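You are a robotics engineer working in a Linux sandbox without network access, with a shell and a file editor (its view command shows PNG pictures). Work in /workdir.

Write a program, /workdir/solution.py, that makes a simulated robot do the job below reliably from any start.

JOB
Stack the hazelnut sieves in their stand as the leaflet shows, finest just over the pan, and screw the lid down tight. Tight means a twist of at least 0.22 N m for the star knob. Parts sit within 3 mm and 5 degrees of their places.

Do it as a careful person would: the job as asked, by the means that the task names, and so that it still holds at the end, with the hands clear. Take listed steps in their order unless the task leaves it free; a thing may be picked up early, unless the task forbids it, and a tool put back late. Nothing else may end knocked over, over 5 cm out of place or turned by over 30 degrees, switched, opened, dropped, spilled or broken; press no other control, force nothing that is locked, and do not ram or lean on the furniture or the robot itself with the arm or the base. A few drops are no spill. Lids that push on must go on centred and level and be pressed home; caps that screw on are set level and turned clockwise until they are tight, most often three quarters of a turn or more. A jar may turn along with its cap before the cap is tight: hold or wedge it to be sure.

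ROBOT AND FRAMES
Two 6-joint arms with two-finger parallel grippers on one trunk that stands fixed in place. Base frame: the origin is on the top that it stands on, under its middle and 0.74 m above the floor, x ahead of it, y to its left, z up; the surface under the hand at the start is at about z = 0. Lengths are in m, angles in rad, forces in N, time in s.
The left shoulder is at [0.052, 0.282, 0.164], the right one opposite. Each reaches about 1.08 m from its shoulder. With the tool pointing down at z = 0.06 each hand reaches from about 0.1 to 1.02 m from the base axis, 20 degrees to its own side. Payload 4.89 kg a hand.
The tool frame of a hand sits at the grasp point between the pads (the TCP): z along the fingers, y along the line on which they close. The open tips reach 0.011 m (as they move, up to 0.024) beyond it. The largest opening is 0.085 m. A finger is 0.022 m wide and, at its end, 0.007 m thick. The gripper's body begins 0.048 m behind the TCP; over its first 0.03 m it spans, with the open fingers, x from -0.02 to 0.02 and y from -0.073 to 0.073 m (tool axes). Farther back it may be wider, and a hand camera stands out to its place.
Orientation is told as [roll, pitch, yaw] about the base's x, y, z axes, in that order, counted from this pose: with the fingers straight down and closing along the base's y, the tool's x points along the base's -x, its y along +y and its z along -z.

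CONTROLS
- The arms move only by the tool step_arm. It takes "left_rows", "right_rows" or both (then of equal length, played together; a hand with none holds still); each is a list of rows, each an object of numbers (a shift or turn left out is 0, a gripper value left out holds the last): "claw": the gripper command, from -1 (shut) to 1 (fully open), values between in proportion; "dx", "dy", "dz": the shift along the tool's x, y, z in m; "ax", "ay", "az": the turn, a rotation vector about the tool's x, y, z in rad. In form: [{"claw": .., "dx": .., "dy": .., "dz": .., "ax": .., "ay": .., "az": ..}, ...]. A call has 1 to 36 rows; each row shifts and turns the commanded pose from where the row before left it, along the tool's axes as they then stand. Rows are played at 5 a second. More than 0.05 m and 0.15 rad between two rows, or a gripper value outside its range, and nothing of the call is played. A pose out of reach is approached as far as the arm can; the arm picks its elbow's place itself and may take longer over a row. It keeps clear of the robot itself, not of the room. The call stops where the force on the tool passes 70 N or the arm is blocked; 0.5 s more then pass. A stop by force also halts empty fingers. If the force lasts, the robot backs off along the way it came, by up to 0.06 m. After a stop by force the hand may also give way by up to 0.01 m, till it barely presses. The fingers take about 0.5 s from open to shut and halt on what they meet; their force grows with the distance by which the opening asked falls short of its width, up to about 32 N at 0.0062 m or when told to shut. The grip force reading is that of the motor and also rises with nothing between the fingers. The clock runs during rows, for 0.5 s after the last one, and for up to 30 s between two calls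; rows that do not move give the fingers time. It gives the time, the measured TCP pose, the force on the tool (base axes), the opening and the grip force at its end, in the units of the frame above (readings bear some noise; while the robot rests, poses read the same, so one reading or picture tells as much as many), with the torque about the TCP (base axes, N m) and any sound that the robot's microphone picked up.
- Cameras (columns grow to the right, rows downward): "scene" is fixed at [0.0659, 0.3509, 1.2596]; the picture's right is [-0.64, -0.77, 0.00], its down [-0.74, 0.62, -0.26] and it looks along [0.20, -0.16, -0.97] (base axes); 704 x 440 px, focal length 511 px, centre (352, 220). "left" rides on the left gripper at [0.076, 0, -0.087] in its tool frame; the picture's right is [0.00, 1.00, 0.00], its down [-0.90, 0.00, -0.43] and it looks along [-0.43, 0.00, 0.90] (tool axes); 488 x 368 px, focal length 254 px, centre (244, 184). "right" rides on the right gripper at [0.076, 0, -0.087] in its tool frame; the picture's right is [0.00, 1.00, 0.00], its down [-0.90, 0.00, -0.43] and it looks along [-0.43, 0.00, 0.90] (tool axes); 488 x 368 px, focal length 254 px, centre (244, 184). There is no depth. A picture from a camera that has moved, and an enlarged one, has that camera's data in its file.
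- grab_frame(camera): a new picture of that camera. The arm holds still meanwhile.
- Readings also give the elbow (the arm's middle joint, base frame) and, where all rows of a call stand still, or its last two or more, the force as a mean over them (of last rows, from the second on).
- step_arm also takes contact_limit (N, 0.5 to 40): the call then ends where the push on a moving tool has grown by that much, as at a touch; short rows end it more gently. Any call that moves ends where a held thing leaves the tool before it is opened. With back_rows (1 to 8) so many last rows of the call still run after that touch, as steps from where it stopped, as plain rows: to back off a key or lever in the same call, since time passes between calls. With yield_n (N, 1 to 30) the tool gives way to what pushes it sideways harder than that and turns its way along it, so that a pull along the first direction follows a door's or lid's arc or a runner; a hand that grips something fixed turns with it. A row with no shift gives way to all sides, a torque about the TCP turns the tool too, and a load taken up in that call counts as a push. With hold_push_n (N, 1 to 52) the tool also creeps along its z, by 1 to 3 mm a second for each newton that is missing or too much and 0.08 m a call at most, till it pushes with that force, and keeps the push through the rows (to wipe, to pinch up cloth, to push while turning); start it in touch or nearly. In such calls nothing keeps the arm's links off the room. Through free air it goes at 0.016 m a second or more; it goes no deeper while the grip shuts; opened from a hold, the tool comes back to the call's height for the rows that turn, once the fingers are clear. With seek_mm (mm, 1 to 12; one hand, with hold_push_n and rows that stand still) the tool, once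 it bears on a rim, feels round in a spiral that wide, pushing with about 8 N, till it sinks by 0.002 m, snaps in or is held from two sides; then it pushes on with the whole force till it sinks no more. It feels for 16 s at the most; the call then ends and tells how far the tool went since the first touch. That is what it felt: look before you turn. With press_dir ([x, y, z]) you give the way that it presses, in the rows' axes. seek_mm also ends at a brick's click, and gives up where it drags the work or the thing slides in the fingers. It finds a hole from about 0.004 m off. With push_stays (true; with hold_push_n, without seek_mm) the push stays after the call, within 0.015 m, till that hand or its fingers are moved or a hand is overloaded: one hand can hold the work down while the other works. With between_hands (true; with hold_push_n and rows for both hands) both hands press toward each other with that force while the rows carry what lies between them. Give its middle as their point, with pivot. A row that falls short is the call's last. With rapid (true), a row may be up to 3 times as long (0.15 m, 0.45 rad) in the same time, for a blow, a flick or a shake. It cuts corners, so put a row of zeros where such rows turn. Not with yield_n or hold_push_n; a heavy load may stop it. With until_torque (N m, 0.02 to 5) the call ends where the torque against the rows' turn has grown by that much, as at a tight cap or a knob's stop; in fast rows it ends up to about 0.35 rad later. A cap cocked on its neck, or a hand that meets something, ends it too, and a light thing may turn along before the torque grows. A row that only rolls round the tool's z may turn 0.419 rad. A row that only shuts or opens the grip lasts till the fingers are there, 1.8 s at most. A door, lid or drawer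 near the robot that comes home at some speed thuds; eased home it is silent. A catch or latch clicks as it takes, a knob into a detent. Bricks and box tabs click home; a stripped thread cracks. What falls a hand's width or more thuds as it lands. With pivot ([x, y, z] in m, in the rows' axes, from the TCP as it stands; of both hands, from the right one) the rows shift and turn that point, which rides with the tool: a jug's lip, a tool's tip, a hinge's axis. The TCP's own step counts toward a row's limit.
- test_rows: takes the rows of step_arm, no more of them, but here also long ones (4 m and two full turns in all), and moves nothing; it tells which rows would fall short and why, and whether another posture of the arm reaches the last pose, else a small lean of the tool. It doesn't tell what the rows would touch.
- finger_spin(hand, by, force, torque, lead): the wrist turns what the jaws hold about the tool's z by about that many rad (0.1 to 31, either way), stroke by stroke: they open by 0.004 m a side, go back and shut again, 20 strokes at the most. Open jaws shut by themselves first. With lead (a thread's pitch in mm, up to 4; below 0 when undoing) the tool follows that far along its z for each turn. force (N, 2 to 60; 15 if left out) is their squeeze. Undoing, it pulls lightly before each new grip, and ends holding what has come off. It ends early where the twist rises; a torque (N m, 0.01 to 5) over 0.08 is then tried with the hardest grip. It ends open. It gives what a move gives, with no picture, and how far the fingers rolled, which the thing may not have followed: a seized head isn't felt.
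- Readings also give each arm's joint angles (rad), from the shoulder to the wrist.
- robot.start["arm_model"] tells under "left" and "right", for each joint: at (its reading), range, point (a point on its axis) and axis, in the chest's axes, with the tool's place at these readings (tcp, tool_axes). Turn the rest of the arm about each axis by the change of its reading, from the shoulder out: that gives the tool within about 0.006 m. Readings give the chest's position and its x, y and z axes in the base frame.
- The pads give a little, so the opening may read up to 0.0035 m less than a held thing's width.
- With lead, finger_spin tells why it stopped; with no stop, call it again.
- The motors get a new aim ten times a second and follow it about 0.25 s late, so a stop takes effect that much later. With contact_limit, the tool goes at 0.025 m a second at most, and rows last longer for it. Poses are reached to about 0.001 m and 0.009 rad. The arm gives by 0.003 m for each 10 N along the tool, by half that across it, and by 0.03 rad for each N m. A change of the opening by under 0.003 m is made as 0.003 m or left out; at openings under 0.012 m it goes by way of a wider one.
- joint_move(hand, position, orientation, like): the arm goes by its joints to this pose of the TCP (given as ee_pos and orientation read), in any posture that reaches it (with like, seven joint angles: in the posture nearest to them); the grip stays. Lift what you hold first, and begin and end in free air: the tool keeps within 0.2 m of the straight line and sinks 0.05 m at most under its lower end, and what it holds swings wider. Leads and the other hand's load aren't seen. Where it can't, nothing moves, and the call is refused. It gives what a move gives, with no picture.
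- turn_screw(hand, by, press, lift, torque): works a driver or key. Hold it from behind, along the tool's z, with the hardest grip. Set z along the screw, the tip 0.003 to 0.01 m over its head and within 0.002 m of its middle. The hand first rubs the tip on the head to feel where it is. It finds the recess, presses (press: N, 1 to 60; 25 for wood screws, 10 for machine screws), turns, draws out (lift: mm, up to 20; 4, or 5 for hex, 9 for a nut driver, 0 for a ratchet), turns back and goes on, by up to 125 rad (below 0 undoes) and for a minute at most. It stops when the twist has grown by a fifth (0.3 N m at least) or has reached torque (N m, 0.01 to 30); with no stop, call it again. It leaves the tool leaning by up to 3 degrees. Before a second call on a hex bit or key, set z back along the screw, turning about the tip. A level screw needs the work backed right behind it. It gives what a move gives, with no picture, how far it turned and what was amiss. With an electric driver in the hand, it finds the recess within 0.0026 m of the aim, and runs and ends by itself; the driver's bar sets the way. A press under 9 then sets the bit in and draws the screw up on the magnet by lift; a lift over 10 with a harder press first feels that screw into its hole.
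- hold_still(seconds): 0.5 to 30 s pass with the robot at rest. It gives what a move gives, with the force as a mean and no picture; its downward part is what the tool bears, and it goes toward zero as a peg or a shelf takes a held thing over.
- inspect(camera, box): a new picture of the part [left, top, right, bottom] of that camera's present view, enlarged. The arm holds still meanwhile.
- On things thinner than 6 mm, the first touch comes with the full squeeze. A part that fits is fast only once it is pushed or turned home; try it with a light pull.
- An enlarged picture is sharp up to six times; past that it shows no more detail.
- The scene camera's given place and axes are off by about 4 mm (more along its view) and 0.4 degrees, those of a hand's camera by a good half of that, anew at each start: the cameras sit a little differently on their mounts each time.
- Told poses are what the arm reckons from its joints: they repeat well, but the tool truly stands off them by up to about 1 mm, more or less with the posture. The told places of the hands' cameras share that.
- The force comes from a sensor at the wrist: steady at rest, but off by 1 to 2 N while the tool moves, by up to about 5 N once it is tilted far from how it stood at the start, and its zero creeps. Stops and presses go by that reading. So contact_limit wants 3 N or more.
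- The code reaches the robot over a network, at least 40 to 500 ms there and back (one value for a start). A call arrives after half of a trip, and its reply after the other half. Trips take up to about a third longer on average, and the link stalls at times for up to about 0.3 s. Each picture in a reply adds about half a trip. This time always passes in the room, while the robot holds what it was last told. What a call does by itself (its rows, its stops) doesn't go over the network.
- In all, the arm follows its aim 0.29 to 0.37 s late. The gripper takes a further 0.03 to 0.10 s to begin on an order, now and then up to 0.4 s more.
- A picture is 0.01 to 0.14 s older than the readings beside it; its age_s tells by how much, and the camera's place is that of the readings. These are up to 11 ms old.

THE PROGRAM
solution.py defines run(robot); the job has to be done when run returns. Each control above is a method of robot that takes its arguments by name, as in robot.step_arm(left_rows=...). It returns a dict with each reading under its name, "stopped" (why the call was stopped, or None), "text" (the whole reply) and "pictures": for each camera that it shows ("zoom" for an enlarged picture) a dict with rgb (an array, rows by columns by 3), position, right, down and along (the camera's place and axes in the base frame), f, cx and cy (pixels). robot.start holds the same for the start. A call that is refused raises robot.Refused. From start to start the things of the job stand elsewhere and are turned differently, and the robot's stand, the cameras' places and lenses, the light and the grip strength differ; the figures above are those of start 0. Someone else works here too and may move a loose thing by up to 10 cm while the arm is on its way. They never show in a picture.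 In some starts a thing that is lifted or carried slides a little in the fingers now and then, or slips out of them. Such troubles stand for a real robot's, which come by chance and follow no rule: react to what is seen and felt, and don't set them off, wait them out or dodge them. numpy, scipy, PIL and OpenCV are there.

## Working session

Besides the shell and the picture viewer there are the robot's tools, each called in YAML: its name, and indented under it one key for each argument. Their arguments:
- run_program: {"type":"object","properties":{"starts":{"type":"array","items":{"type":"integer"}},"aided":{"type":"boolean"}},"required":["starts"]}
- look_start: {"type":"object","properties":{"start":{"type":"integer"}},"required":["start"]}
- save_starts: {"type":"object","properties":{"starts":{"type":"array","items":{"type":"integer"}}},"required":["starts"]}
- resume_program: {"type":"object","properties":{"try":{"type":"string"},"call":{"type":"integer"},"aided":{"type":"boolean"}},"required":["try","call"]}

Start 0 reads:
time: 0.0
left_ee_pos: [0.5923, 0.2548, 0.3539]
left_orientation: [0.0, 0.002, 0.0]
left_contact_force: [0.0, 0.0, 0.0]
left_ft_torque: [0.0, 0.0, 0.0]
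left_opening: 0.0851
left_gripper_force: 0.1
left_joint angles: [0.058, 0.117, 0.0, 1.428, 1.543, 1.571, 0.058]
left_elbow: [0.1089, 0.4101, 0.586]
right_ee_pos: [0.3757, -0.0988, 0.4348]
right_orientation: [0.0, 0.0, 0.0]
right_contact_force: [0.0, 0.0, 0.0]
right_ft_torque: [0.0, 0.0, 0.0]
right_opening: 0.0851
right_gripper_force: 0.1
right_joint angles: [0.492, -0.122, 0.0, 1.459, 1.337, 1.571, 0.492]
right_elbow: [0.0109, -0.438, 0.5859]
chest position: [-0.0001, -0.0, 0.164]
chest axes: [[1.0, -0.0002, 0.0], [0.0002, 1.0, 0.0], [0.0, 0.0, 1.0]]
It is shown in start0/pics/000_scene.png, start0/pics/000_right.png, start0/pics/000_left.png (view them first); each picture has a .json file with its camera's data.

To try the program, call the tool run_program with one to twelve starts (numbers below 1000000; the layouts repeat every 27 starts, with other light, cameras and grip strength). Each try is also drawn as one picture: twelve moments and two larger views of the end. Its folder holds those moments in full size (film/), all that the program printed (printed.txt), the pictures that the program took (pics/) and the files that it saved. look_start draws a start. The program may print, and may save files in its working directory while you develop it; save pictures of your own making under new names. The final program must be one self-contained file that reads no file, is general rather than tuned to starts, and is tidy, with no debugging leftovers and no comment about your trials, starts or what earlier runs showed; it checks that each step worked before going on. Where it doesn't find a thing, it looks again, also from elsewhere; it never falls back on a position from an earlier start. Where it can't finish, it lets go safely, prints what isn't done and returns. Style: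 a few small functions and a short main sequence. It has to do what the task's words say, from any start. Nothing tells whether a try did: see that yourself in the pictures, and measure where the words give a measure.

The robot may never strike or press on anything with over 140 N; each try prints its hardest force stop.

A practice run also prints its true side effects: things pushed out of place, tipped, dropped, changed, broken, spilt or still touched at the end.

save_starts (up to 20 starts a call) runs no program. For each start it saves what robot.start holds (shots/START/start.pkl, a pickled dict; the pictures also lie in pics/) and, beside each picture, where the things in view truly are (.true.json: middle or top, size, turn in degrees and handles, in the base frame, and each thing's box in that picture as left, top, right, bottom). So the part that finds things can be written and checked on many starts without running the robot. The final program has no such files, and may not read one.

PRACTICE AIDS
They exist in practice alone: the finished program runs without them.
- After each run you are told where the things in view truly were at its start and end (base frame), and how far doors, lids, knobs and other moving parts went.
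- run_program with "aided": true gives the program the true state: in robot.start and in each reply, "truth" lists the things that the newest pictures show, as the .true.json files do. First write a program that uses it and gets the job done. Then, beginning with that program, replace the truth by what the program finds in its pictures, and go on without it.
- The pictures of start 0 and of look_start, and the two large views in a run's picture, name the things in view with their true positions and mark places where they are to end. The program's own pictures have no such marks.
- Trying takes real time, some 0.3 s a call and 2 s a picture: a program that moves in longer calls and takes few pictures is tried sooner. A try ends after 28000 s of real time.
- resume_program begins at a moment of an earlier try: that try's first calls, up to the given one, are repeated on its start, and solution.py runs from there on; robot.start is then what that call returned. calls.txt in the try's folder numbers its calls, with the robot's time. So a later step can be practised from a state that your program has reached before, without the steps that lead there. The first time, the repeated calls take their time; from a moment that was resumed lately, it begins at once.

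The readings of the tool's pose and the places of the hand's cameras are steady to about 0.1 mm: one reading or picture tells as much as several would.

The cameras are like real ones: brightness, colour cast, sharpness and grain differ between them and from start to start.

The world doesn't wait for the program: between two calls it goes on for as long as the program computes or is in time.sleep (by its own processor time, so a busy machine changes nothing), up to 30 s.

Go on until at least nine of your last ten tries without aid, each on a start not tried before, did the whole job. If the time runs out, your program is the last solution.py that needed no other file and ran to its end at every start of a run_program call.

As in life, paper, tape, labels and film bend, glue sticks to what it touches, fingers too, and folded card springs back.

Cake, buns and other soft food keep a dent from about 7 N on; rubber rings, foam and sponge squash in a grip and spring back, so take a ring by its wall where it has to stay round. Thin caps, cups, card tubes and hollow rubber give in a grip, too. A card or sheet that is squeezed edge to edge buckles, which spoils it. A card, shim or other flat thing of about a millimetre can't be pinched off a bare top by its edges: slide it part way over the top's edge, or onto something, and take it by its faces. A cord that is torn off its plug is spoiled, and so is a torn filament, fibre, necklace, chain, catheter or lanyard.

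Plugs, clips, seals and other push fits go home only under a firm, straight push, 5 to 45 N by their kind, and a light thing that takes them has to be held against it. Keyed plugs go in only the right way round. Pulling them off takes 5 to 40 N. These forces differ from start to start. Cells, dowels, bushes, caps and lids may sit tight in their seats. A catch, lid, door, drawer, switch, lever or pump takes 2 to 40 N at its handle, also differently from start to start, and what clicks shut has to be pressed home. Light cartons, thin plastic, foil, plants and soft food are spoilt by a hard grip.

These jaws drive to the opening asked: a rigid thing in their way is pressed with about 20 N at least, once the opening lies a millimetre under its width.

```bash
cd /workdir; ls -laR . | head -50; cat start0/pics/*.json; nproc; free -g; python3 -c "import cv2, scipy, numpy; print(cv2.__version__, scipy.__version__, numpy.__version__)"
```

```text
.:
total 16
drwxr-xr-x  4 agent agent 4096 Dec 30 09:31 .
drwxr-xr-x 22 root  root  4096 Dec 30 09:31 ..
drwxr-xr-x  2 agent agent 4096 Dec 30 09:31 pics
drwxr-xr-x  3 agent agent 4096 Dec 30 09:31 start0

./pics:
total 8
drwxr-xr-x 2 agent agent 4096 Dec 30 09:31 .
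drwxr-xr-x 4 agent agent 4096 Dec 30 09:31 ..

./start0:
total 12
drwxr-xr-x 3 agent agent 4096 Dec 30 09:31 .
drwxr-xr-x 4 agent agent 4096 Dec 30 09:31 ..
drwxr-xr-x 2 agent agent 4096 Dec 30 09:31 pics

./start0/pics:
total 952
drwxr-xr-x 2 agent agent   4096 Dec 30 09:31 .
drwxr-xr-x 3 agent agent   4096 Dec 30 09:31 ..
-rw-r--r-- 1 agent agent    195 Jan  1  1970 000_left.json
-rw-r--r-- 1 agent agent 267889 Jan  1  1970 000_left.png
-rw-r--r-- 1 agent agent    194 Jan  1  1970 000_right.json
-rw-r--r-- 1 agent agent 239912 Jan  1  1970 000_right.png
-rw-r--r-- 1 agent agent    199 Jan  1  1970 000_scene.json
-rw-r--r-- 1 agent agent 441335 Jan  1  1970 000_scene.png
{"position": [0.5158, 0.2547, 0.441], "right": [0.0001, 1.0, -0.0008], "down": [0.9035, 0.0003, 0.4286], "along": [0.4286, -0.0008, -0.9035], "f": 254.1, "cx": 244.0, "cy": 184.0, "age_s": 0.049}{"position": [0.2994, -0.0994, 0.5217], "right": [0.0001, 1.0, 0.0001], "down": [0.902, -0.0002, 0.4317], "along": [0.4317, 0.0001, -0.902], "f": 254.1, "cx": 244.0, "cy": 184.0, "age_s": 0.055}{"position": [0.0659, 0.3509, 1.2596], "right": [-0.6378, -0.7702, 0.0], "down": [-0.7443, 0.6163, -0.2573], "along": [0.1982, -0.1641, -0.9663], "f": 511.3, "cx": 352.0, "cy": 220.0, "age_s": 0.025}2
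               total        used        free      shared  buff/cache   available
Mem:               3           0           3           0           0           3
Swap:              0           0           0
4.12.0 1.16.1 2.3.5
```

View /workdir/start0/pics/000_scene.png

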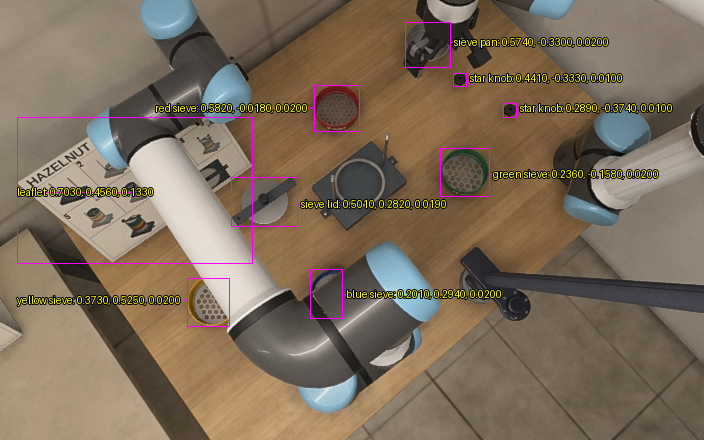

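View /workdir/start0/pics/000_left.png

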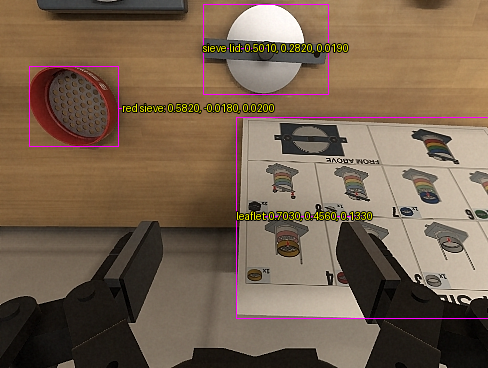

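View /workdir/start0/pics/000_right.png

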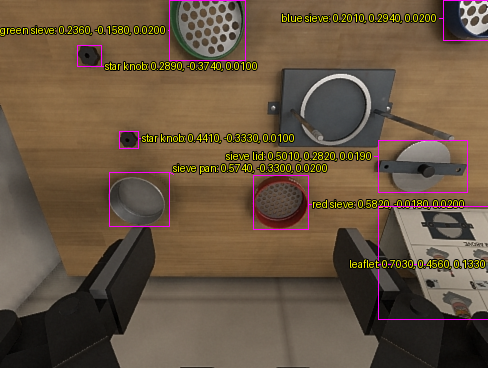

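save_starts:
  starts: [0,1,2,3,4,5,6,7,8,9,10,11,12,13]

```text
shots/0: start.pkl, pics/000_scene.true.json, pics/000_right.true.json, pics/000_left.true.json
shots/1: start.pkl, pics/000_scene.true.json, pics/000_right.true.json, pics/000_left.true.json
shots/2: start.pkl, pics/000_scene.true.json, pics/000_right.true.json, pics/000_left.true.json
shots/3: start.pkl, pics/000_scene.true.json, pics/000_right.true.json, pics/000_left.true.json
shots/4: start.pkl, pics/000_scene.true.json, pics/000_right.true.json, pics/000_left.true.json
shots/5: start.pkl, pics/000_scene.true.json, pics/000_right.true.json, pics/000_left.true.json
shots/6: start.pkl, pics/000_scene.true.json, pics/000_right.true.json, pics/000_left.true.json
shots/7: start.pkl, pics/000_scene.true.json, pics/000_right.true.json, pics/000_left.true.json
shots/8: start.pkl, pics/000_scene.true.json, pics/000_right.true.json, pics/000_left.true.json
shots/9: start.pkl, pics/000_scene.true.json, pics/000_right.true.json, pics/000_left.true.json
shots/10: start.pkl, pics/000_scene.true.json, pics/000_right.true.json, pics/000_left.true.json
shots/11: start.pkl, pics/000_scene.true.json, pics/000_right.true.json, pics/000_left.true.json
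shots/12: start.pkl, pics/000_scene.true.json, pics/000_right.true.json, pics/000_left.true.json
shots/13: start.pkl, pics/000_scene.true.json, pics/000_right.true.json, pics/000_left.true.json
```

look_start:
  start: 1

```text
time: 0.0
left_ee_pos: [0.4542, 0.1377, 0.3956]
left_orientation: [0.0, 0.001, 0.0]
left_contact_force: [0.0, 0.0, 0.0]
left_ft_torque: [0.0, 0.0, 0.0]
left_opening: 0.0853
left_gripper_force: 0.0
left_joint angles: [0.34, -0.054, 0.0, 1.499, 1.443, 1.571, 0.34]
left_elbow: [0.0361, 0.421, 0.5878]
right_ee_pos: [0.4842, -0.2836, 0.4351]
right_orientation: [0.0, 0.0, 0.0]
right_contact_force: [0.0, 0.0, 0.0]
right_ft_torque: [0.0, 0.0, 0.0]
right_opening: 0.0853
right_gripper_force: 0.1
right_joint angles: [0.005, -0.133, 0.0, 1.466, 1.333, 1.571, 0.005]
right_elbow: [0.0038, -0.4129, 0.5851]
chest position: [-0.0, -0.0001, 0.1639]
chest axes: [[1.0, -0.0002, 0.0], [0.0002, 1.0, 0.0], [0.0, 0.0, 1.0]]
pictures: runs/002_start1/pics/000_scene.png, runs/002_start1/pics/000_right.png, runs/002_start1/pics/000_left.png
```

save_starts:
  starts: [14,15,16,17,18,19,20,21,22,23,24,25,26]

```text
shots/14: start.pkl, pics/000_scene.true.json, pics/000_right.true.json, pics/000_left.true.json
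shots/15: start.pkl, pics/000_scene.true.json, pics/000_right.true.json, pics/000_left.true.json
shots/16: start.pkl, pics/000_scene.true.json, pics/000_right.true.json, pics/000_left.true.json
shots/17: start.pkl, pics/000_scene.true.json, pics/000_right.true.json, pics/000_left.true.json
shots/18: start.pkl, pics/000_scene.true.json, pics/000_right.true.json, pics/000_left.true.json
shots/19: start.pkl, pics/000_scene.true.json, pics/000_right.true.json, pics/000_left.true.json
shots/20: start.pkl, pics/000_scene.true.json, pics/000_right.true.json, pics/000_left.true.json
shots/21: start.pkl, pics/000_scene.true.json, pics/000_right.true.json, pics/000_left.true.json
shots/22: start.pkl, pics/000_scene.true.json, pics/000_right.true.json, pics/000_left.true.json
shots/23: start.pkl, pics/000_scene.true.json, pics/000_right.true.json, pics/000_left.true.json
shots/24: start.pkl, pics/000_scene.true.json, pics/000_right.true.json, pics/000_left.true.json
shots/25: start.pkl, pics/000_scene.true.json, pics/000_right.true.json, pics/000_left.true.json
shots/26: start.pkl, pics/000_scene.true.json, pics/000_right.true.json, pics/000_left.true.json
```

```bash
cd /workdir; ls -R shots/0; cat shots/0/pics/000_scene.true.json; echo; cat shots/0/pics/000_right.true.json; python3 -c "
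import pickle
d=pickle.load(open('shots/0/start.pkl','rb'))
for k,v in d.items():
    if k=='pictures':
        for c,p in v.items(): print(c,{a:(b.shape if a=='rgb' else b) for a,b in p.items()})
    else: print(k,repr(v))
"
```

```text
shots/0:
pics
start.pkl

shots/0/pics:
000_left.json
000_left.png
000_left.true.json
000_right.json
000_right.png
000_right.true.json
000_scene.json
000_scene.png
000_scene.true.json
{"time_s": 0.0, "things": [{"name": "sieve pan", "centre": [0.574, -0.33, 0.02], "size": [0.121, 0.121, 0.04], "yaw": -96.0, "tilt": 0, "foot_top_z": [0.0, 0.04], "box": [405, 22, 450, 67]}, {"name": "red sieve", "centre": [0.582, -0.018, 0.02], "size": [0.121, 0.121, 0.04], "yaw": -130.0, "tilt": 0, "foot_top_z": [0.0, 0.04], "box": [314, 85, 359, 131]}, {"name": "yellow sieve", "centre": [0.373, 0.525, 0.02], "size": [0.121, 0.121, 0.04], "yaw": 171.0, "tilt": 0, "foot_top_z": [0.0, 0.04], "box": [187, 278, 229, 326]}, {"name": "green sieve", "centre": [0.236, -0.158, 0.02], "size": [0.121, 0.121, 0.04], "yaw": -18.0, "tilt": 0, "foot_top_z": [0.0, 0.04], "box": [440, 148, 489, 196]}, {"name": "blue sieve", "centre": [0.201, 0.294, 0.02], "size": [0.121, 0.121, 0.04], "yaw": -142.0, "tilt": 0, "foot_top_z": [0.0, 0.04], "box": [310, 269, 342, 318]}, {"name": "sieve lid", "centre": [0.501, 0.282, 0.019], "size": [0.184, 0.12, 0.038], "yaw": -92.0, "tilt": 0, "foot_top_z": [0.0, 0.038], "box": [231, 177, 297, 226]}, {"name": "star knob", "centre": [0.289, -0.374, 0.01], "size": [0.034, 0.034, 0.02], "yaw": 140.0, "tilt": 0, "foot_top_z": [0.0, 0.02], "box": [503, 103, 516, 117]}, {"name": "star knob", "centre": [0.441, -0.333, 0.01], "size": [0.034, 0.034, 0.02], "yaw": 149.0, "tilt": 0, "foot_top_z": [0.0, 0.02], "box": [453, 73, 466, 86]}, {"name": "leaflet",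 "centre": [0.703, 0.456, 0.133], "size": [0.42, 0.193, 0.265], "yaw": -92.0, "tilt": 0, "foot_top_z": [0.0, 0.265], "box": [17, 117, 252, 263]}]}
{"time_s": 0.0, "things": [{"name": "sieve pan", "centre": [0.574, -0.33, 0.02], "size": [0.121, 0.121, 0.04], "yaw": -96.0, "tilt": 0, "foot_top_z": [0.0, 0.04], "box": [109, 172, 169, 226]}, {"name": "red sieve", "centre": [0.582, -0.018, 0.02], "size": [0.121, 0.121, 0.04], "yaw": -130.0, "tilt": 0, "foot_top_z": [0.0, 0.04], "box": [253, 175, 308, 229]}, {"name": "yellow sieve", "centre": [0.373, 0.525, 0.02], "size": [0.121, 0.121, 0.04], "yaw": 171.0, "tilt": 0, "foot_top_z": [0.0, 0.04]}, {"name": "green sieve", "centre": [0.236, -0.158, 0.02], "size": [0.121, 0.121, 0.04], "yaw": -18.0, "tilt": 0, "foot_top_z": [0.0, 0.04], "box": [169, 0, 245, 60]}, {"name": "blue sieve", "centre": [0.201, 0.294, 0.02], "size": [0.121, 0.121, 0.04], "yaw": -142.0, "tilt": 0, "foot_top_z": [0.0, 0.04], "box": [443, 0, 488, 40]}, {"name": "sieve lid", "centre": [0.501, 0.282, 0.019], "size": [0.184, 0.12, 0.038], "yaw": -92.0, "tilt": 0, "foot_top_z": [0.0, 0.038], "box": [378, 140, 467, 192]}, {"name": "star knob", "centre": [0.289, -0.374, 0.01], "size": [0.034, 0.034, 0.02], "yaw": 140.0, "tilt": 0, "foot_top_z": [0.0, 0.02], "box": [77, 45, 101, 66]}, {"name": "star knob", "centre": [0.441, -0.333, 0.01], "size": [0.034, 0.034, 0.02], "yaw": 149.0, "tilt": 0, "foot_top_z": [0.0, 0.02], "box": [119, 131, 138, 148]}, {"name": "leaflet", "centre": [0.703, 0.456, 0.133], "size": [0.42, 0.193, 0.265], "yaw": -92.0, "tilt": 0, "foot_top_z": [0.0, 0.265], "box": [378, 206, 488, 319]}]}stopped None
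text 'time: 0.0\nleft_ee_pos: [0.5923, 0.2548, 0.3539]\nleft_orientation: [0.0, 0.002, 0.0]\nleft_contact_force: [0.0, 0.0, 0.0]\nleft_ft_torque: [0.0, 0.0, 0.0]\nleft_opening: 0.0851\nleft_gripper_force: 0.1\nleft_joint angles: [0.058, 0.117, 0.0, 1.428, 1.543, 1.571, 0.058]\nleft_elbow: [0.1089, 0.4101, 0.586]\nright_ee_pos: [0.3757, -0.0988, 0.4348]\nright_orientation: [0.0, 0.0, 0.0]\nright_contact_force: [0.0, 0.0, 0.0]\nright_ft_torque: [0.0, 0.0, 0.0]\nright_opening: 0.0851\nright_gripper_force: 0.1\nright_joint angles: [0.492, -0.122, 0.0, 1.459, 1.337, 1.571, 0.492]\nright_elbow: [0.0109, -0.438, 0.5859]\nchest position: [-0.0001, -0.0, 0.164]\nchest axes: [[1.0, -0.0002, 0.0], [0.0002, 1.0, 0.0], [0.0, 0.0, 1.0]]'
time 0.0
left_ee_pos [0.5923, 0.2548, 0.3539]
left_orientation [0.0, 0.002, 0.0]
left_contact_force [0.0, 0.0, 0.0]
left_ft_torque [0.0, 0.0, 0.0]
left_opening 0.0851
left_gripper_force 0.1
left_joint angles [0.058, 0.117, 0.0, 1.428, 1.543, 1.571, 0.058]
left_elbow [0.1089, 0.4101, 0.586]
right_ee_pos [0.3757, -0.0988, 0.4348]
right_orientation [0.0, 0.0, 0.0]
right_contact_force [0.0, 0.0, 0.0]
right_ft_torque [0.0, 0.0, 0.0]
right_opening 0.0851
right_gripper_force 0.1
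right_joint angles [0.492, -0.122, 0.0, 1.459, 1.337, 1.571, 0.492]
right_elbow [0.0109, -0.438, 0.5859]
chest position [-0.0001, -0.0, 0.164]
chest axes [[1.0, -0.0002, 0.0], [0.0002, 1.0, 0.0], [0.0, 0.0, 1.0]]
scene {'position': array([0.0659, 0.3509, 1.2596]), 'right': array([-0.6378, -0.7702,  0.    ]), 'down': array([-0.7443,  0.6163, -0.2573]), 'along': array([ 0.1982, -0.1641, -0.9663]), 'f': 511.3, 'cx': 352.0, 'cy': 220.0, 'age_s': 0.025, 'rgb': (440, 704, 3)}
right {'position': array([ 0.2994, -0.0994,  0.5217]), 'right': array([1.e-04, 1.e+00, 1.e-04]), 'down': array([ 9.020e-01, -2.000e-04,  4.317e-01]), 'along': array([ 4.317e-01,  1.000e-04, -9.020e-01]), 'f': 254.1, 'cx': 244.0, 'cy': 184.0, 'age_s': 0.055, 'rgb': (368, 488, 3)}
left {'position': array([0.5158, 0.2547, 0.441 ]), 'right': array([ 1.e-04,  1.e+00, -8.e-04]), 'down': array([9.035e-01, 3.000e-04, 4.286e-01]), 'along': array([ 4.286e-01, -8.000e-04, -9.035e-01]), 'f': 254.1, 'cx': 244.0, 'cy': 184.0, 'age_s': 0.049, 'rgb': (368, 488, 3)}
arm_model {'left': {'at': [0.05777, 0.11694, 0.0, 1.4282, 1.54252, 1.57062, 0.05812], 'range': [[-2.96706, 2.96706], [-1.65806, 1.95477], [0.0, 0.0], [0.03491, 2.86234], [-1.15192, 4.76475], [-2.96706, 2.96706], [-3.05433, 3.05433]], 'point': [[0.06, 0.42, 0.0], [0.052, 0.2822, 0.0], [0.052, 0.2822, 0.0], [0.1091, 0.4101, 0.4221], [0.5003, 0.3875, 0.4322], [0.493, 0.2607, 0.4322], [0.5926, 0.255, 0.3319]], 'axis': [[0.0, 0.0, -1.0], [0.0578, 0.9983, 0.0], [0.0, 0.0, 0.0], [0.0578, 0.9983, 0.0], [-0.0578, -0.9983, 0.0], [0.9983, -0.0578, -0.0026], [0.0026, 0.0, 1.0]], 'slides': [False, False, False, False, False, False, False], 'tcp': [0.5922, 0.2549, 0.1899], 'tool_axes': [[-1.0, -0.0003, 0.0026], [-0.0003, 1.0, 0.0], [-0.0026, 0.0, -1.0]]}, 'right': {'at': [0.49166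, -0.12165, 0.0, 1.45822, 1.33745, 1.57045, 0.49183], 'range': [[-2.96706, 2.96706], [-1.65806, 1.95477], [0.0, 0.0], [0.03491, 2.86234], [-1.15192, 4.76475], [-2.96706, 2.96706], [-3.05433, 3.05433]], 'point': [[0.06, -0.42, 0.0], [-0.0052, -0.2983, 0.0], [-0.0052, -0.2983, 0.0], [0.0112, -0.4382, 0.4219], [0.3473, -0.2582, 0.5129], [0.2874, -0.1462, 0.5129], [0.3756, -0.0989, 0.413]], 'axis': [[0.0, 0.0, 1.0], [-0.4721, 0.8815, 0.0], [0.0, 0.0, 0.0], [-0.4721, 0.8815, 0.0], [0.4721, -0.8815, 0.0], [-0.8815, -0.4721, -0.0009], [0.0006, 0.0008, -1.0]], 'slides': [False, False, False, False, False, False, False], 'tcp': [0.3757, -0.0988, 0.2709], 'tool_axes': [[-1.0, 0.0001, -0.0006], [0.0001, 1.0, 0.0008], [0.0006, 0.0008, -1.0]]}}
```

View /workdir/runs/002_start1/pics/000_scene.png

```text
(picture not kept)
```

```bash
cd /workdir; mkdir -p dev; cat > dev/mont.py <<'E'
import pickle, numpy as np, cv2, json
from PIL import Image
S=[pickle.load(open(f'shots/{i}/start.pkl','rb')) for i in range(27)]
for k in range(3):
    ims=[]
    for i in range(9*k,9*k+9):
        im=S[i]['pictures']['scene']['rgb'].copy()
        im=cv2.resize(im,(640,400))
        cv2.putText(im,str(i),(5,25),0,1,(255,0,0),2)
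        ims.append(im)
    M=np.vstack([np.hstack(ims[3*r:3*r+3]) for r in range(3)])
    Image.fromarray(M).save(f'dev/m{k}.png')
for i in range(27):
    p=S[i]['pictures']
    print(i,p['scene']['position'],p['scene']['f'],p['scene']['rgb'].shape,p['left']['f'],p['right']['f'],S[i]['left_ee_pos'],S[i]['right_ee_pos'],S[i]['chest position'])
    T={}
    for c in ['scene','left','right']:
        for t in json.load(open(f'shots/{i}/pics/000_{c}.true.json'))['things']:
            T[(t['name'],tuple(t['centre']))]=t
    print('   ',' | '.join(f"{t['name'].replace(' sieve','').replace('sieve ','')} {t['centre'][0]:.2f},{t['centre'][1]:.2f},{t['foot_top_z'][0]:.3f} y{t['yaw']:.0f}" for t in T.values()))
    print('   ',set((t['name'][-5:],tuple(t['size'])) for t in T.values()))
E
python3 dev/mont.py
```

```text
0 [0.0659 0.3509 1.2596] 511.3 (440, 704, 3) 254.1 254.1 [0.5923, 0.2548, 0.3539] [0.3757, -0.0988, 0.4348] [-0.0001, -0.0, 0.164]
    pan 0.57,-0.33,0.000 y-96 | red 0.58,-0.02,0.000 y-130 | yellow 0.37,0.53,0.000 y171 | green 0.24,-0.16,0.000 y-18 | blue 0.20,0.29,0.000 y-142 | lid 0.50,0.28,0.000 y-92 | star knob 0.29,-0.37,0.000 y140 | star knob 0.44,-0.33,0.000 y149 | leaflet 0.70,0.46,0.000 y-92
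    {('e lid', (0.184, 0.12, 0.038)), (' knob', (0.034, 0.034, 0.02)), ('aflet', (0.42, 0.193, 0.265)), ('e pan', (0.121, 0.121, 0.04)), ('sieve', (0.121, 0.121, 0.04))}
1 [0.2747 0.9521 0.5056] 456.0 (440, 704, 3) 254.1 254.1 [0.4542, 0.1377, 0.3956] [0.4842, -0.2836, 0.4351] [-0.0, -0.0001, 0.1639]
    pan 0.39,-0.25,0.000 y176 | red 0.59,-0.19,0.000 y-32 | yellow 0.48,0.43,0.000 y87 | green 0.12,-0.15,0.000 y-24 | blue 0.28,0.25,0.000 y127 | lid 0.47,0.20,0.000 y-86 | star knob 0.35,-0.48,0.000 y150 | star knob 0.22,-0.01,0.000 y22 | leaflet 0.70,0.22,0.000 y-93
    {('e lid', (0.184, 0.12, 0.038)), (' knob', (0.034, 0.034, 0.02)), ('aflet', (0.42, 0.193, 0.265)), ('e pan', (0.121, 0.121, 0.04)), ('sieve', (0.121, 0.121, 0.04))}
2 [0.0298 0.2063 1.2469] 427.5 (440, 704, 3) 254.1 254.1 [0.5876, 0.3096, 0.3863] [0.5862, -0.257, 0.3758] [0.0001, 0.0, 0.164]
    pan 0.41,-0.39,0.000 y-28 | red 0.48,-0.20,0.000 y134 | yellow 0.41,0.43,0.000 y-166 | green 0.21,-0.35,0.000 y62 | blue 0.13,0.12,0.000 y144 | lid 0.41,0.22,0.000 y94 | star knob 0.20,-0.14,0.000 y22 | star knob 0.26,-0.52,0.000 y-146 | leaflet 0.66,0.30,0.000 y-91
    {('e lid', (0.184, 0.12, 0.038)), (' knob', (0.034, 0.034, 0.02)), ('aflet', (0.42, 0.193, 0.265)), ('e pan', (0.121, 0.121, 0.04)), ('sieve', (0.121, 0.121, 0.04))}
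3 [-0.0384 -0.3295  1.2767] 456.6 (440, 704, 3) 254.1 254.1 [0.4715, -0.0567, 0.402] [0.3093, -0.7733, 0.3725] [-0.0002, 0.0, 0.1641]
    pan 0.42,-0.56,0.000 y-7 | red 0.65,-0.25,0.000 y111 | yellow 0.24,0.29,0.000 y-94 | green 0.35,-0.36,0.000 y-68 | blue 0.17,-0.07,0.000 y12 | lid 0.49,0.15,0.000 y-83 | star knob 0.21,-0.43,0.000 y55 | star knob 0.17,-0.53,0.000 y-38
    {('e lid', (0.184, 0.12, 0.038)), (' knob', (0.034, 0.034, 0.02)), ('sieve', (0.121, 0.121, 0.04)), ('e pan', (0.121, 0.121, 0.04))}
4 [-0.4193  1.4764  1.2488] 604.4 (440, 704, 3) 254.1 254.1 [0.4669, 0.5023, 0.3999] [0.3865, 0.0375, 0.3817] [-0.0, -0.0001, 0.1641]
    pan 0.52,-0.07,0.000 y-103 | red 0.27,-0.29,0.000 y70 | yellow 0.41,0.68,0.000 y-153 | green 0.23,-0.05,0.000 y-81 | blue 0.57,0.12,0.000 y53 | lid 0.39,0.41,0.000 y162 | star knob 0.27,0.19,0.000 y15 | star knob 0.44,-0.21,0.000 y-50 | leaflet 0.66,0.49,0.000 y-86
    {('e lid', (0.184, 0.12, 0.038)), (' knob', (0.034, 0.034, 0.02)), ('aflet', (0.42, 0.193, 0.265)), ('e pan', (0.121, 0.121, 0.04)), ('sieve', (0.121, 0.121, 0.04))}
5 [0.0135 0.9545 0.8791] 599.4 (440, 704, 3) 254.1 254.1 [0.4509, 0.3337, 0.3949] [0.3825, -0.0687, 0.4395] [-0.0001, 0.0, 0.164]
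    pan 0.38,-0.38,0.000 y-10 | red 0.60,0.05,0.000 y161 | yellow 0.37,0.52,0.000 y-143 | green 0.23,-0.06,0.000 y123 | blue 0.17,0.17,0.000 y-80 | lid 0.48,0.32,0.000 y-72 | star knob 0.37,-0.10,0.000 y49 | star knob 0.42,-0.26,0.000 y78 | leaflet 0.70,0.50,0.000 y-93
    {('e lid', (0.184, 0.12, 0.038)), (' knob', (0.034, 0.034, 0.02)), ('aflet', (0.42, 0.193, 0.265)), ('e pan', (0.121, 0.121, 0.04)), ('sieve', (0.121, 0.121, 0.04))}
6 [-0.2194  0.7224  1.3586] 604.4 (440, 704, 3) 254.1 254.1 [0.3759, 0.098, 0.4464] [0.5066, -0.2421, 0.4214] [-0.0001, -0.0, 0.164]
    pan 0.42,-0.33,0.000 y4 | red 0.60,-0.20,0.000 y-99 | yellow 0.45,0.47,0.000 y147 | green 0.25,-0.11,0.000 y29 | blue 0.19,0.07,0.000 y-118 | lid 0.43,0.21,0.000 y-175 | star knob 0.17,-0.37,0.000 y-125 | star knob 0.26,-0.29,0.000 y-11
    {('e lid', (0.184, 0.12, 0.038)), (' knob', (0.034, 0.034, 0.02)), ('sieve', (0.121, 0.121, 0.04)), ('e pan', (0.121, 0.121, 0.04))}
7 [-0.0675  0.8046  1.264 ] 581.1 (440, 704, 3) 254.1 254.1 [0.4463, 0.1618, 0.4514] [0.4807, -0.2892, 0.4454] [0.0, -0.0001, 0.164]
    pan 0.45,-0.35,0.000 y-173 | red 0.60,-0.04,0.000 y-135 | yellow 0.33,0.37,0.000 y180 | green 0.19,-0.23,0.000 y85 | blue 0.18,0.00,0.000 y-138 | lid 0.47,0.18,0.000 y-110 | star knob 0.42,-0.20,0.000 y8 | star knob 0.33,-0.23,0.000 y98
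    {('e lid', (0.184, 0.12, 0.038)), (' knob', (0.034, 0.034, 0.02)), ('sieve', (0.121, 0.121, 0.04)), ('e pan', (0.121, 0.121, 0.04))}
8 [0.0063 0.8739 1.2851] 592.2 (440, 704, 3) 254.1 254.1 [0.5344, 0.266, 0.3837] [0.5284, -0.19, 0.3876] [0.0, -0.0, 0.1637]
    pan 0.57,-0.35,0.000 y8 | red 0.57,-0.10,0.000 y106 | yellow 0.31,0.41,0.000 y-18 | green 0.14,-0.07,0.000 y11 | blue 0.17,0.16,0.000 y-164 | lid 0.51,0.18,0.000 y-93 | star knob 0.47,-0.23,0.000 y145 | star knob 0.38,-0.45,0.000 y-66 | leaflet 0.71,0.27,0.000 y-90
    {('e lid', (0.184, 0.12, 0.038)), (' knob', (0.034, 0.034, 0.02)), ('aflet', (0.42, 0.193, 0.265)), ('e pan', (0.121, 0.121, 0.04)), ('sieve', (0.121, 0.121, 0.04))}
9 [0.0328 0.3177 1.1651] 487.5 (440, 704, 3) 254.1 254.1 [0.4551, 0.136, 0.4037] [0.4952, -0.2645, 0.4496] [-0.0, -0.0001, 0.1639]
    pan 0.48,-0.27,0.000 y-153 | red 0.57,-0.02,0.000 y-48 | yellow 0.27,0.35,0.000 y44 | green 0.18,-0.17,0.000 y57 | blue 0.20,0.13,0.000 y116 | lid 0.47,0.25,0.000 y-79 | star knob 0.33,-0.26,0.000 y-15 | star knob 0.23,-0.38,0.000 y74 | leaflet 0.69,0.33,0.000 y-91
    {('e lid', (0.184, 0.12, 0.038)), (' knob', (0.034, 0.034, 0.02)), ('aflet', (0.42, 0.193, 0.265)), ('e pan', (0.121, 0.121, 0.04)), ('sieve', (0.121, 0.121, 0.04))}
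10 [0.1318 0.8394 0.8861] 588.5 (440, 704, 3) 254.1 254.1 [0.4254, 0.2103, 0.4467] [0.5188, -0.2138, 0.3955] [-0.0001, -0.0001, 0.164]
    pan 0.43,-0.42,0.000 y-100 | red 0.42,-0.20,0.000 y-159 | yellow 0.42,0.33,0.000 y-177 | green 0.14,-0.04,0.000 y37 | blue 0.15,0.19,0.000 y129 | lid 0.57,0.00,0.000 y-159 | star knob 0.27,-0.20,0.000 y-38 | star knob 0.29,-0.33,0.000 y40
    {('e lid', (0.184, 0.12, 0.038)), (' knob', (0.034, 0.034, 0.02)), ('sieve', (0.121, 0.121, 0.04)), ('e pan', (0.121, 0.121, 0.04))}
11 [0.1598 0.8963 0.8556] 526.9 (440, 704, 3) 254.1 254.1 [0.4643, 0.099, 0.3745] [0.5593, -0.4292, 0.4185] [0.0, -0.0, 0.164]
    pan 0.51,-0.46,0.000 y-154 | red 0.53,-0.16,0.000 y-180 | yellow 0.30,0.44,0.000 y-149 | green 0.25,-0.29,0.000 y86 | blue 0.20,0.07,0.000 y78 | lid 0.48,0.17,0.000 y-73 | star knob 0.37,-0.31,0.000 y-91 | star knob 0.49,-0.33,0.000 y-163 | leaflet 0.69,0.18,0.000 y-92
    {('e lid', (0.184, 0.12, 0.038)), (' knob', (0.034, 0.034, 0.02)), ('aflet', (0.42, 0.193, 0.265)), ('e pan', (0.121, 0.121, 0.04)), ('sieve', (0.121, 0.121, 0.04))}
12 [0.1898 0.9345 0.7892] 536.0 (440, 704, 3) 254.1 254.1 [0.4883, 0.2758, 0.3794] [0.4475, -0.1565, 0.4453] [-0.0001, 0.0001, 0.164]
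    pan 0.39,-0.22,0.000 y97 | red 0.58,-0.11,0.000 y-73 | yellow 0.23,0.40,0.000 y176 | green 0.21,0.06,0.000 y-105 | blue 0.22,0.23,0.000 y-117 | lid 0.43,0.23,0.000 y120 | star knob 0.54,-0.32,0.000 y-127 | star knob 0.14,-0.23,0.000 y-168 | leaflet 0.67,0.40,0.000 y-91
    {('e lid', (0.184, 0.12, 0.038)), (' knob', (0.034, 0.034, 0.02)), ('aflet', (0.42, 0.193, 0.265)), ('e pan', (0.121, 0.121, 0.04)), ('sieve', (0.121, 0.121, 0.04))}
13 [-0.1201 -0.0667  1.3025] 475.5 (440, 704, 3) 254.1 254.1 [0.5154, 0.2222, 0.3548] [0.4581, -0.125, 0.4035] [0.0001, -0.0, 0.1639]
    pan 0.50,-0.39,0.000 y-72 | red 0.50,-0.05,0.000 y47 | yellow 0.34,0.49,0.000 y83 | green 0.14,-0.02,0.000 y96 | blue 0.19,0.20,0.000 y-124 | lid 0.44,0.23,0.000 y73 | star knob 0.06,-0.22,0.000 y27 | star knob 0.34,-0.22,0.000 y49 | leaflet 0.65,0.34,0.000 y-88
    {('e lid', (0.184, 0.12, 0.038)), (' knob', (0.034, 0.034, 0.02)), ('aflet', (0.42, 0.193, 0.265)), ('e pan', (0.121, 0.121, 0.04)), ('sieve', (0.121, 0.121, 0.04))}
14 [-0.0306  0.9079  0.8612] 599.7 (440, 704, 3) 254.1 254.1 [0.472, 0.3035, 0.4372] [0.4427, -0.1722, 0.4242] [-0.0, 0.0, 0.1641]
    pan 0.55,-0.42,0.000 y65 | red 0.50,-0.09,0.000 y118 | yellow 0.24,0.43,0.000 y178 | green 0.24,-0.19,0.000 y172 | blue 0.14,0.18,0.000 y-79 | lid 0.40,0.22,0.000 y64 | star knob 0.21,-0.07,0.000 y5 | star knob 0.31,-0.34,0.000 y15 | leaflet 0.65,0.40,0.000 y-94
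    {('e lid', (0.184, 0.12, 0.038)), (' knob', (0.034, 0.034, 0.02)), ('aflet', (0.42, 0.193, 0.265)), ('e pan', (0.121, 0.121, 0.04)), ('sieve', (0.121, 0.121, 0.04))}
15 [0.0463 0.0505 1.2706] 577.7 (440, 704, 3) 254.1 254.1 [0.6203, 0.3059, 0.3544] [0.5217, -0.2069, 0.4149] [-0.0002, -0.0001, 0.1641]
    pan 0.50,-0.39,0.000 y178 | red 0.53,-0.22,0.000 y31 | yellow 0.34,0.53,0.000 y-154 | green 0.22,-0.21,0.000 y-88 | blue 0.25,0.10,0.000 y12 | lid 0.48,0.24,0.000 y80 | star knob 0.36,-0.17,0.000 y-130 | star knob 0.23,-0.01,0.000 y180 | leaflet 0.69,0.30,0.000 y-90
    {('e lid', (0.184, 0.12, 0.038)), (' knob', (0.034, 0.034, 0.02)), ('aflet', (0.42, 0.193, 0.265)), ('e pan', (0.121, 0.121, 0.04)), ('sieve', (0.121, 0.121, 0.04))}
16 [0.0873 0.5998 1.0203] 413.7 (440, 704, 3) 254.1 254.1 [0.4531, 0.1419, 0.4215] [0.4832, -0.2847, 0.4171] [0.0001, 0.0001, 0.1638]
    pan 0.40,-0.40,0.000 y33 | red 0.52,-0.10,0.000 y149 | yellow 0.39,0.40,0.000 y110 | green 0.07,-0.24,0.000 y52 | blue 0.21,0.13,0.000 y-135 | lid 0.41,0.14,0.000 y117 | star knob 0.30,-0.20,0.000 y-172 | star knob 0.31,-0.26,0.000 y-97 | leaflet 0.66,0.25,0.000 y-90
    {('e lid', (0.184, 0.12, 0.038)), (' knob', (0.034, 0.034, 0.02)), ('aflet', (0.42, 0.193, 0.265)), ('e pan', (0.121, 0.121, 0.04)), ('sieve', (0.121, 0.121, 0.04))}
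17 [0.1421 0.8592 0.8279] 503.0 (440, 704, 3) 254.1 254.1 [0.4565, 0.1301, 0.4053] [0.5005, -0.2542, 0.4136] [-0.0, -0.0, 0.1639]
    pan 0.49,-0.27,0.000 y173 | red 0.54,-0.01,0.000 y-177 | yellow 0.34,0.41,0.000 y-180 | green 0.07,-0.16,0.000 y155 | blue 0.26,0.17,0.000 y-73 | lid 0.48,0.22,0.000 y-88 | star knob 0.36,-0.36,0.000 y-66 | star knob 0.22,-0.09,0.000 y-114 | leaflet 0.70,0.32,0.000 y-94
    {('e lid', (0.184, 0.12, 0.038)), (' knob', (0.034, 0.034, 0.02)), ('aflet', (0.42, 0.193, 0.265)), ('e pan', (0.121, 0.121, 0.04)), ('sieve', (0.121, 0.121, 0.04))}
18 [-0.1934  0.7811  1.2918] 603.7 (440, 704, 3) 254.1 254.1 [0.4566, 0.3266, 0.4144] [0.4506, -0.15, 0.4172] [-0.0001, -0.0002, 0.164]
    pan 0.32,-0.18,0.000 y79 | red 0.52,-0.01,0.000 y-60 | yellow 0.34,0.47,0.000 y-51 | green 0.15,-0.05,0.000 y-165 | blue 0.14,0.22,0.000 y-7 | lid 0.41,0.26,0.000 y-70 | star knob 0.32,-0.33,0.000 y-178 | star knob 0.50,-0.22,0.000 y-24 | leaflet 0.65,0.35,0.000 y-90
    {('e lid', (0.184, 0.12, 0.038)), (' knob', (0.034, 0.034, 0.02)), ('aflet', (0.42, 0.193, 0.265)), ('e pan', (0.121, 0.121, 0.04)), ('sieve', (0.121, 0.121, 0.04))}
19 [0.0055 0.0798 1.2359] 604.4 (440, 704, 3) 254.1 254.1 [0.5275, 0.1921, 0.3749] [0.4414, -0.1737, 0.4223] [-0.0, 0.0002, 0.1641]
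    pan 0.67,-0.39,0.000 y100 | red 0.58,-0.12,0.000 y134 | yellow 0.29,0.37,0.000 y-108 | green 0.24,-0.24,0.000 y118 | blue 0.25,0.15,0.000 y34 | lid 0.47,0.22,0.000 y-111 | star knob 0.41,-0.20,0.000 y20 | star knob 0.30,-0.38,0.000 y97 | leaflet 0.71,0.29,0.000 y-88
    {('e lid', (0.184, 0.12, 0.038)), (' knob', (0.034, 0.034, 0.02)), ('aflet', (0.42, 0.193, 0.265)), ('e pan', (0.121, 0.121, 0.04)), ('sieve', (0.121, 0.121, 0.04))}
20 [0.2023 1.0139 0.7292] 450.0 (440, 704, 3) 254.1 254.1 [0.4577, 0.3243, 0.3999] [0.4648, -0.0963, 0.3943] [0.0002, -0.0, 0.1639]
    pan 0.54,-0.26,0.000 y141 | red 0.16,-0.03,0.000 y-47 | yellow 0.32,0.52,0.000 y-96 | green 0.26,-0.24,0.000 y-27 | blue 0.30,0.29,0.000 y-17 | lid 0.50,0.25,0.000 y-86 | star knob 0.22,-0.36,0.000 y-71 | star knob 0.55,-0.09,0.000 y-146 | leaflet 0.71,0.35,0.000 y-89
    {('e lid', (0.184, 0.12, 0.038)), (' knob', (0.034, 0.034, 0.02)), ('aflet', (0.42, 0.193, 0.265)), ('e pan', (0.121, 0.121, 0.04)), ('sieve', (0.121, 0.121, 0.04))}
21 [0.1592 1.0059 0.7246] 543.0 (440, 704, 3) 254.1 254.1 [0.5024, 0.2491, 0.4254] [0.5237, -0.2015, 0.3608] [-0.0, 0.0001, 0.164]
    pan 0.53,-0.26,0.000 y107 | red 0.52,-0.09,0.000 y-150 | yellow 0.27,0.36,0.000 y-128 | green 0.21,-0.07,0.000 y-87 | blue 0.19,0.12,0.000 y3 | lid 0.49,0.25,0.000 y-113 | star knob 0.30,-0.31,0.000 y-14 | star knob 0.38,-0.17,0.000 y-116 | leaflet 0.70,0.39,0.000 y-93
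    {('e lid', (0.184, 0.12, 0.038)), (' knob', (0.034, 0.034, 0.02)), ('aflet', (0.42, 0.193, 0.265)), ('e pan', (0.121, 0.121, 0.04)), ('sieve', (0.121, 0.121, 0.04))}
22 [-0.0141 -0.4117  1.153 ] 439.9 (440, 704, 3) 254.1 254.1 [0.4597, 0.543, 0.3449] [0.4734, 0.0418, 0.3865] [-0.0002, -0.0001, 0.1641]
    pan 0.56,-0.26,0.000 y-100 | red 0.52,-0.02,0.000 y-177 | yellow 0.44,0.61,0.000 y34 | green 0.24,-0.07,0.000 y46 | blue 0.26,0.39,0.000 y-139 | lid 0.51,0.29,0.000 y-93 | star knob 0.25,0.09,0.000 y109 | leaflet 0.71,0.48,0.000 y-91
    {('e lid', (0.184, 0.12, 0.038)), (' knob', (0.034, 0.034, 0.02)), ('aflet', (0.42, 0.193, 0.265)), ('e pan', (0.121, 0.121, 0.04)), ('sieve', (0.121, 0.121, 0.04))}
23 [0.0527 0.8363 0.8511] 466.8 (440, 704, 3) 254.1 254.1 [0.3735, 0.1069, 0.4487] [0.4672, -0.3111, 0.3462] [0.0001, -0.0001, 0.1641]
    pan 0.50,-0.35,0.000 y62 | red 0.64,-0.12,0.000 y5 | yellow 0.25,0.43,0.000 y-164 | green 0.33,-0.21,0.000 y99 | blue 0.22,-0.03,0.000 y-19 | lid 0.30,0.24,0.000 y25 | star knob 0.32,-0.39,0.000 y-102 | star knob 0.41,-0.09,0.000 y-23
    {('e lid', (0.184, 0.12, 0.038)), (' knob', (0.034, 0.034, 0.02)), ('sieve', (0.121, 0.121, 0.04)), ('e pan', (0.121, 0.121, 0.04))}
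24 [ 0.0179 -0.0936  1.2281] 604.4 (440, 704, 3) 254.1 254.1 [0.4515, 0.1469, 0.444] [0.5088, -0.2376, 0.3577] [0.0001, 0.0, 0.1641]
    pan 0.51,-0.41,0.000 y141 | red 0.21,-0.29,0.000 y-163 | yellow 0.46,0.33,0.000 y-60 | green 0.23,-0.52,0.000 y137 | blue 0.23,0.14,0.000 y-58 | lid 0.46,0.12,0.000 y-85 | star knob 0.50,-0.21,0.000 y19 | star knob 0.41,-0.58,0.000 y126 | leaflet 0.69,0.20,0.000 y-94
    {('e lid', (0.184, 0.12, 0.038)), (' knob', (0.034, 0.034, 0.02)), ('aflet', (0.42, 0.193, 0.265)), ('e pan', (0.121, 0.121, 0.04)), ('sieve', (0.121, 0.121, 0.04))}
25 [0.1256 0.8552 0.8722] 467.2 (440, 704, 3) 254.1 254.1 [0.5493, 0.2712, 0.3581] [0.4563, -0.132, 0.3873] [0.0001, 0.0, 0.1639]
    pan 0.47,-0.29,0.000 y-158 | red 0.52,-0.10,0.000 y176 | yellow 0.35,0.42,0.000 y18 | green 0.26,-0.25,0.000 y72 | blue 0.14,0.09,0.000 y114 | lid 0.42,0.21,0.000 y-103 | star knob 0.20,-0.14,0.000 y53 | leaflet 0.65,0.30,0.000 y-94
    {('e lid', (0.184, 0.12, 0.038)), (' knob', (0.034, 0.034, 0.02)), ('aflet', (0.42, 0.193, 0.265)), ('e pan', (0.121, 0.121, 0.04)), ('sieve', (0.121, 0.121, 0.04))}
26 [0.0089 0.9548 0.8314] 567.4 (440, 704, 3) 254.1 254.1 [0.4518, 0.4237, 0.3713] [0.4709, -0.0583, 0.4249] [0.0, -0.0, 0.1641]
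    pan 0.63,-0.09,0.000 y149 | red 0.62,0.13,0.000 y-79 | yellow 0.27,0.34,0.000 y-80 | green 0.19,-0.10,0.000 y141 | blue 0.25,0.15,0.000 y47 | lid 0.37,0.53,0.000 y157 | star knob 0.36,-0.05,0.000 y29 | star knob 0.34,-0.29,0.000 y130 | leaflet 0.62,0.56,0.000 y-91
    {('e lid', (0.184, 0.12, 0.038)), (' knob', (0.034, 0.034, 0.02)), ('aflet', (0.42, 0.193, 0.265)), ('e pan', (0.121, 0.121, 0.04)), ('sieve', (0.121, 0.121, 0.04))}
```

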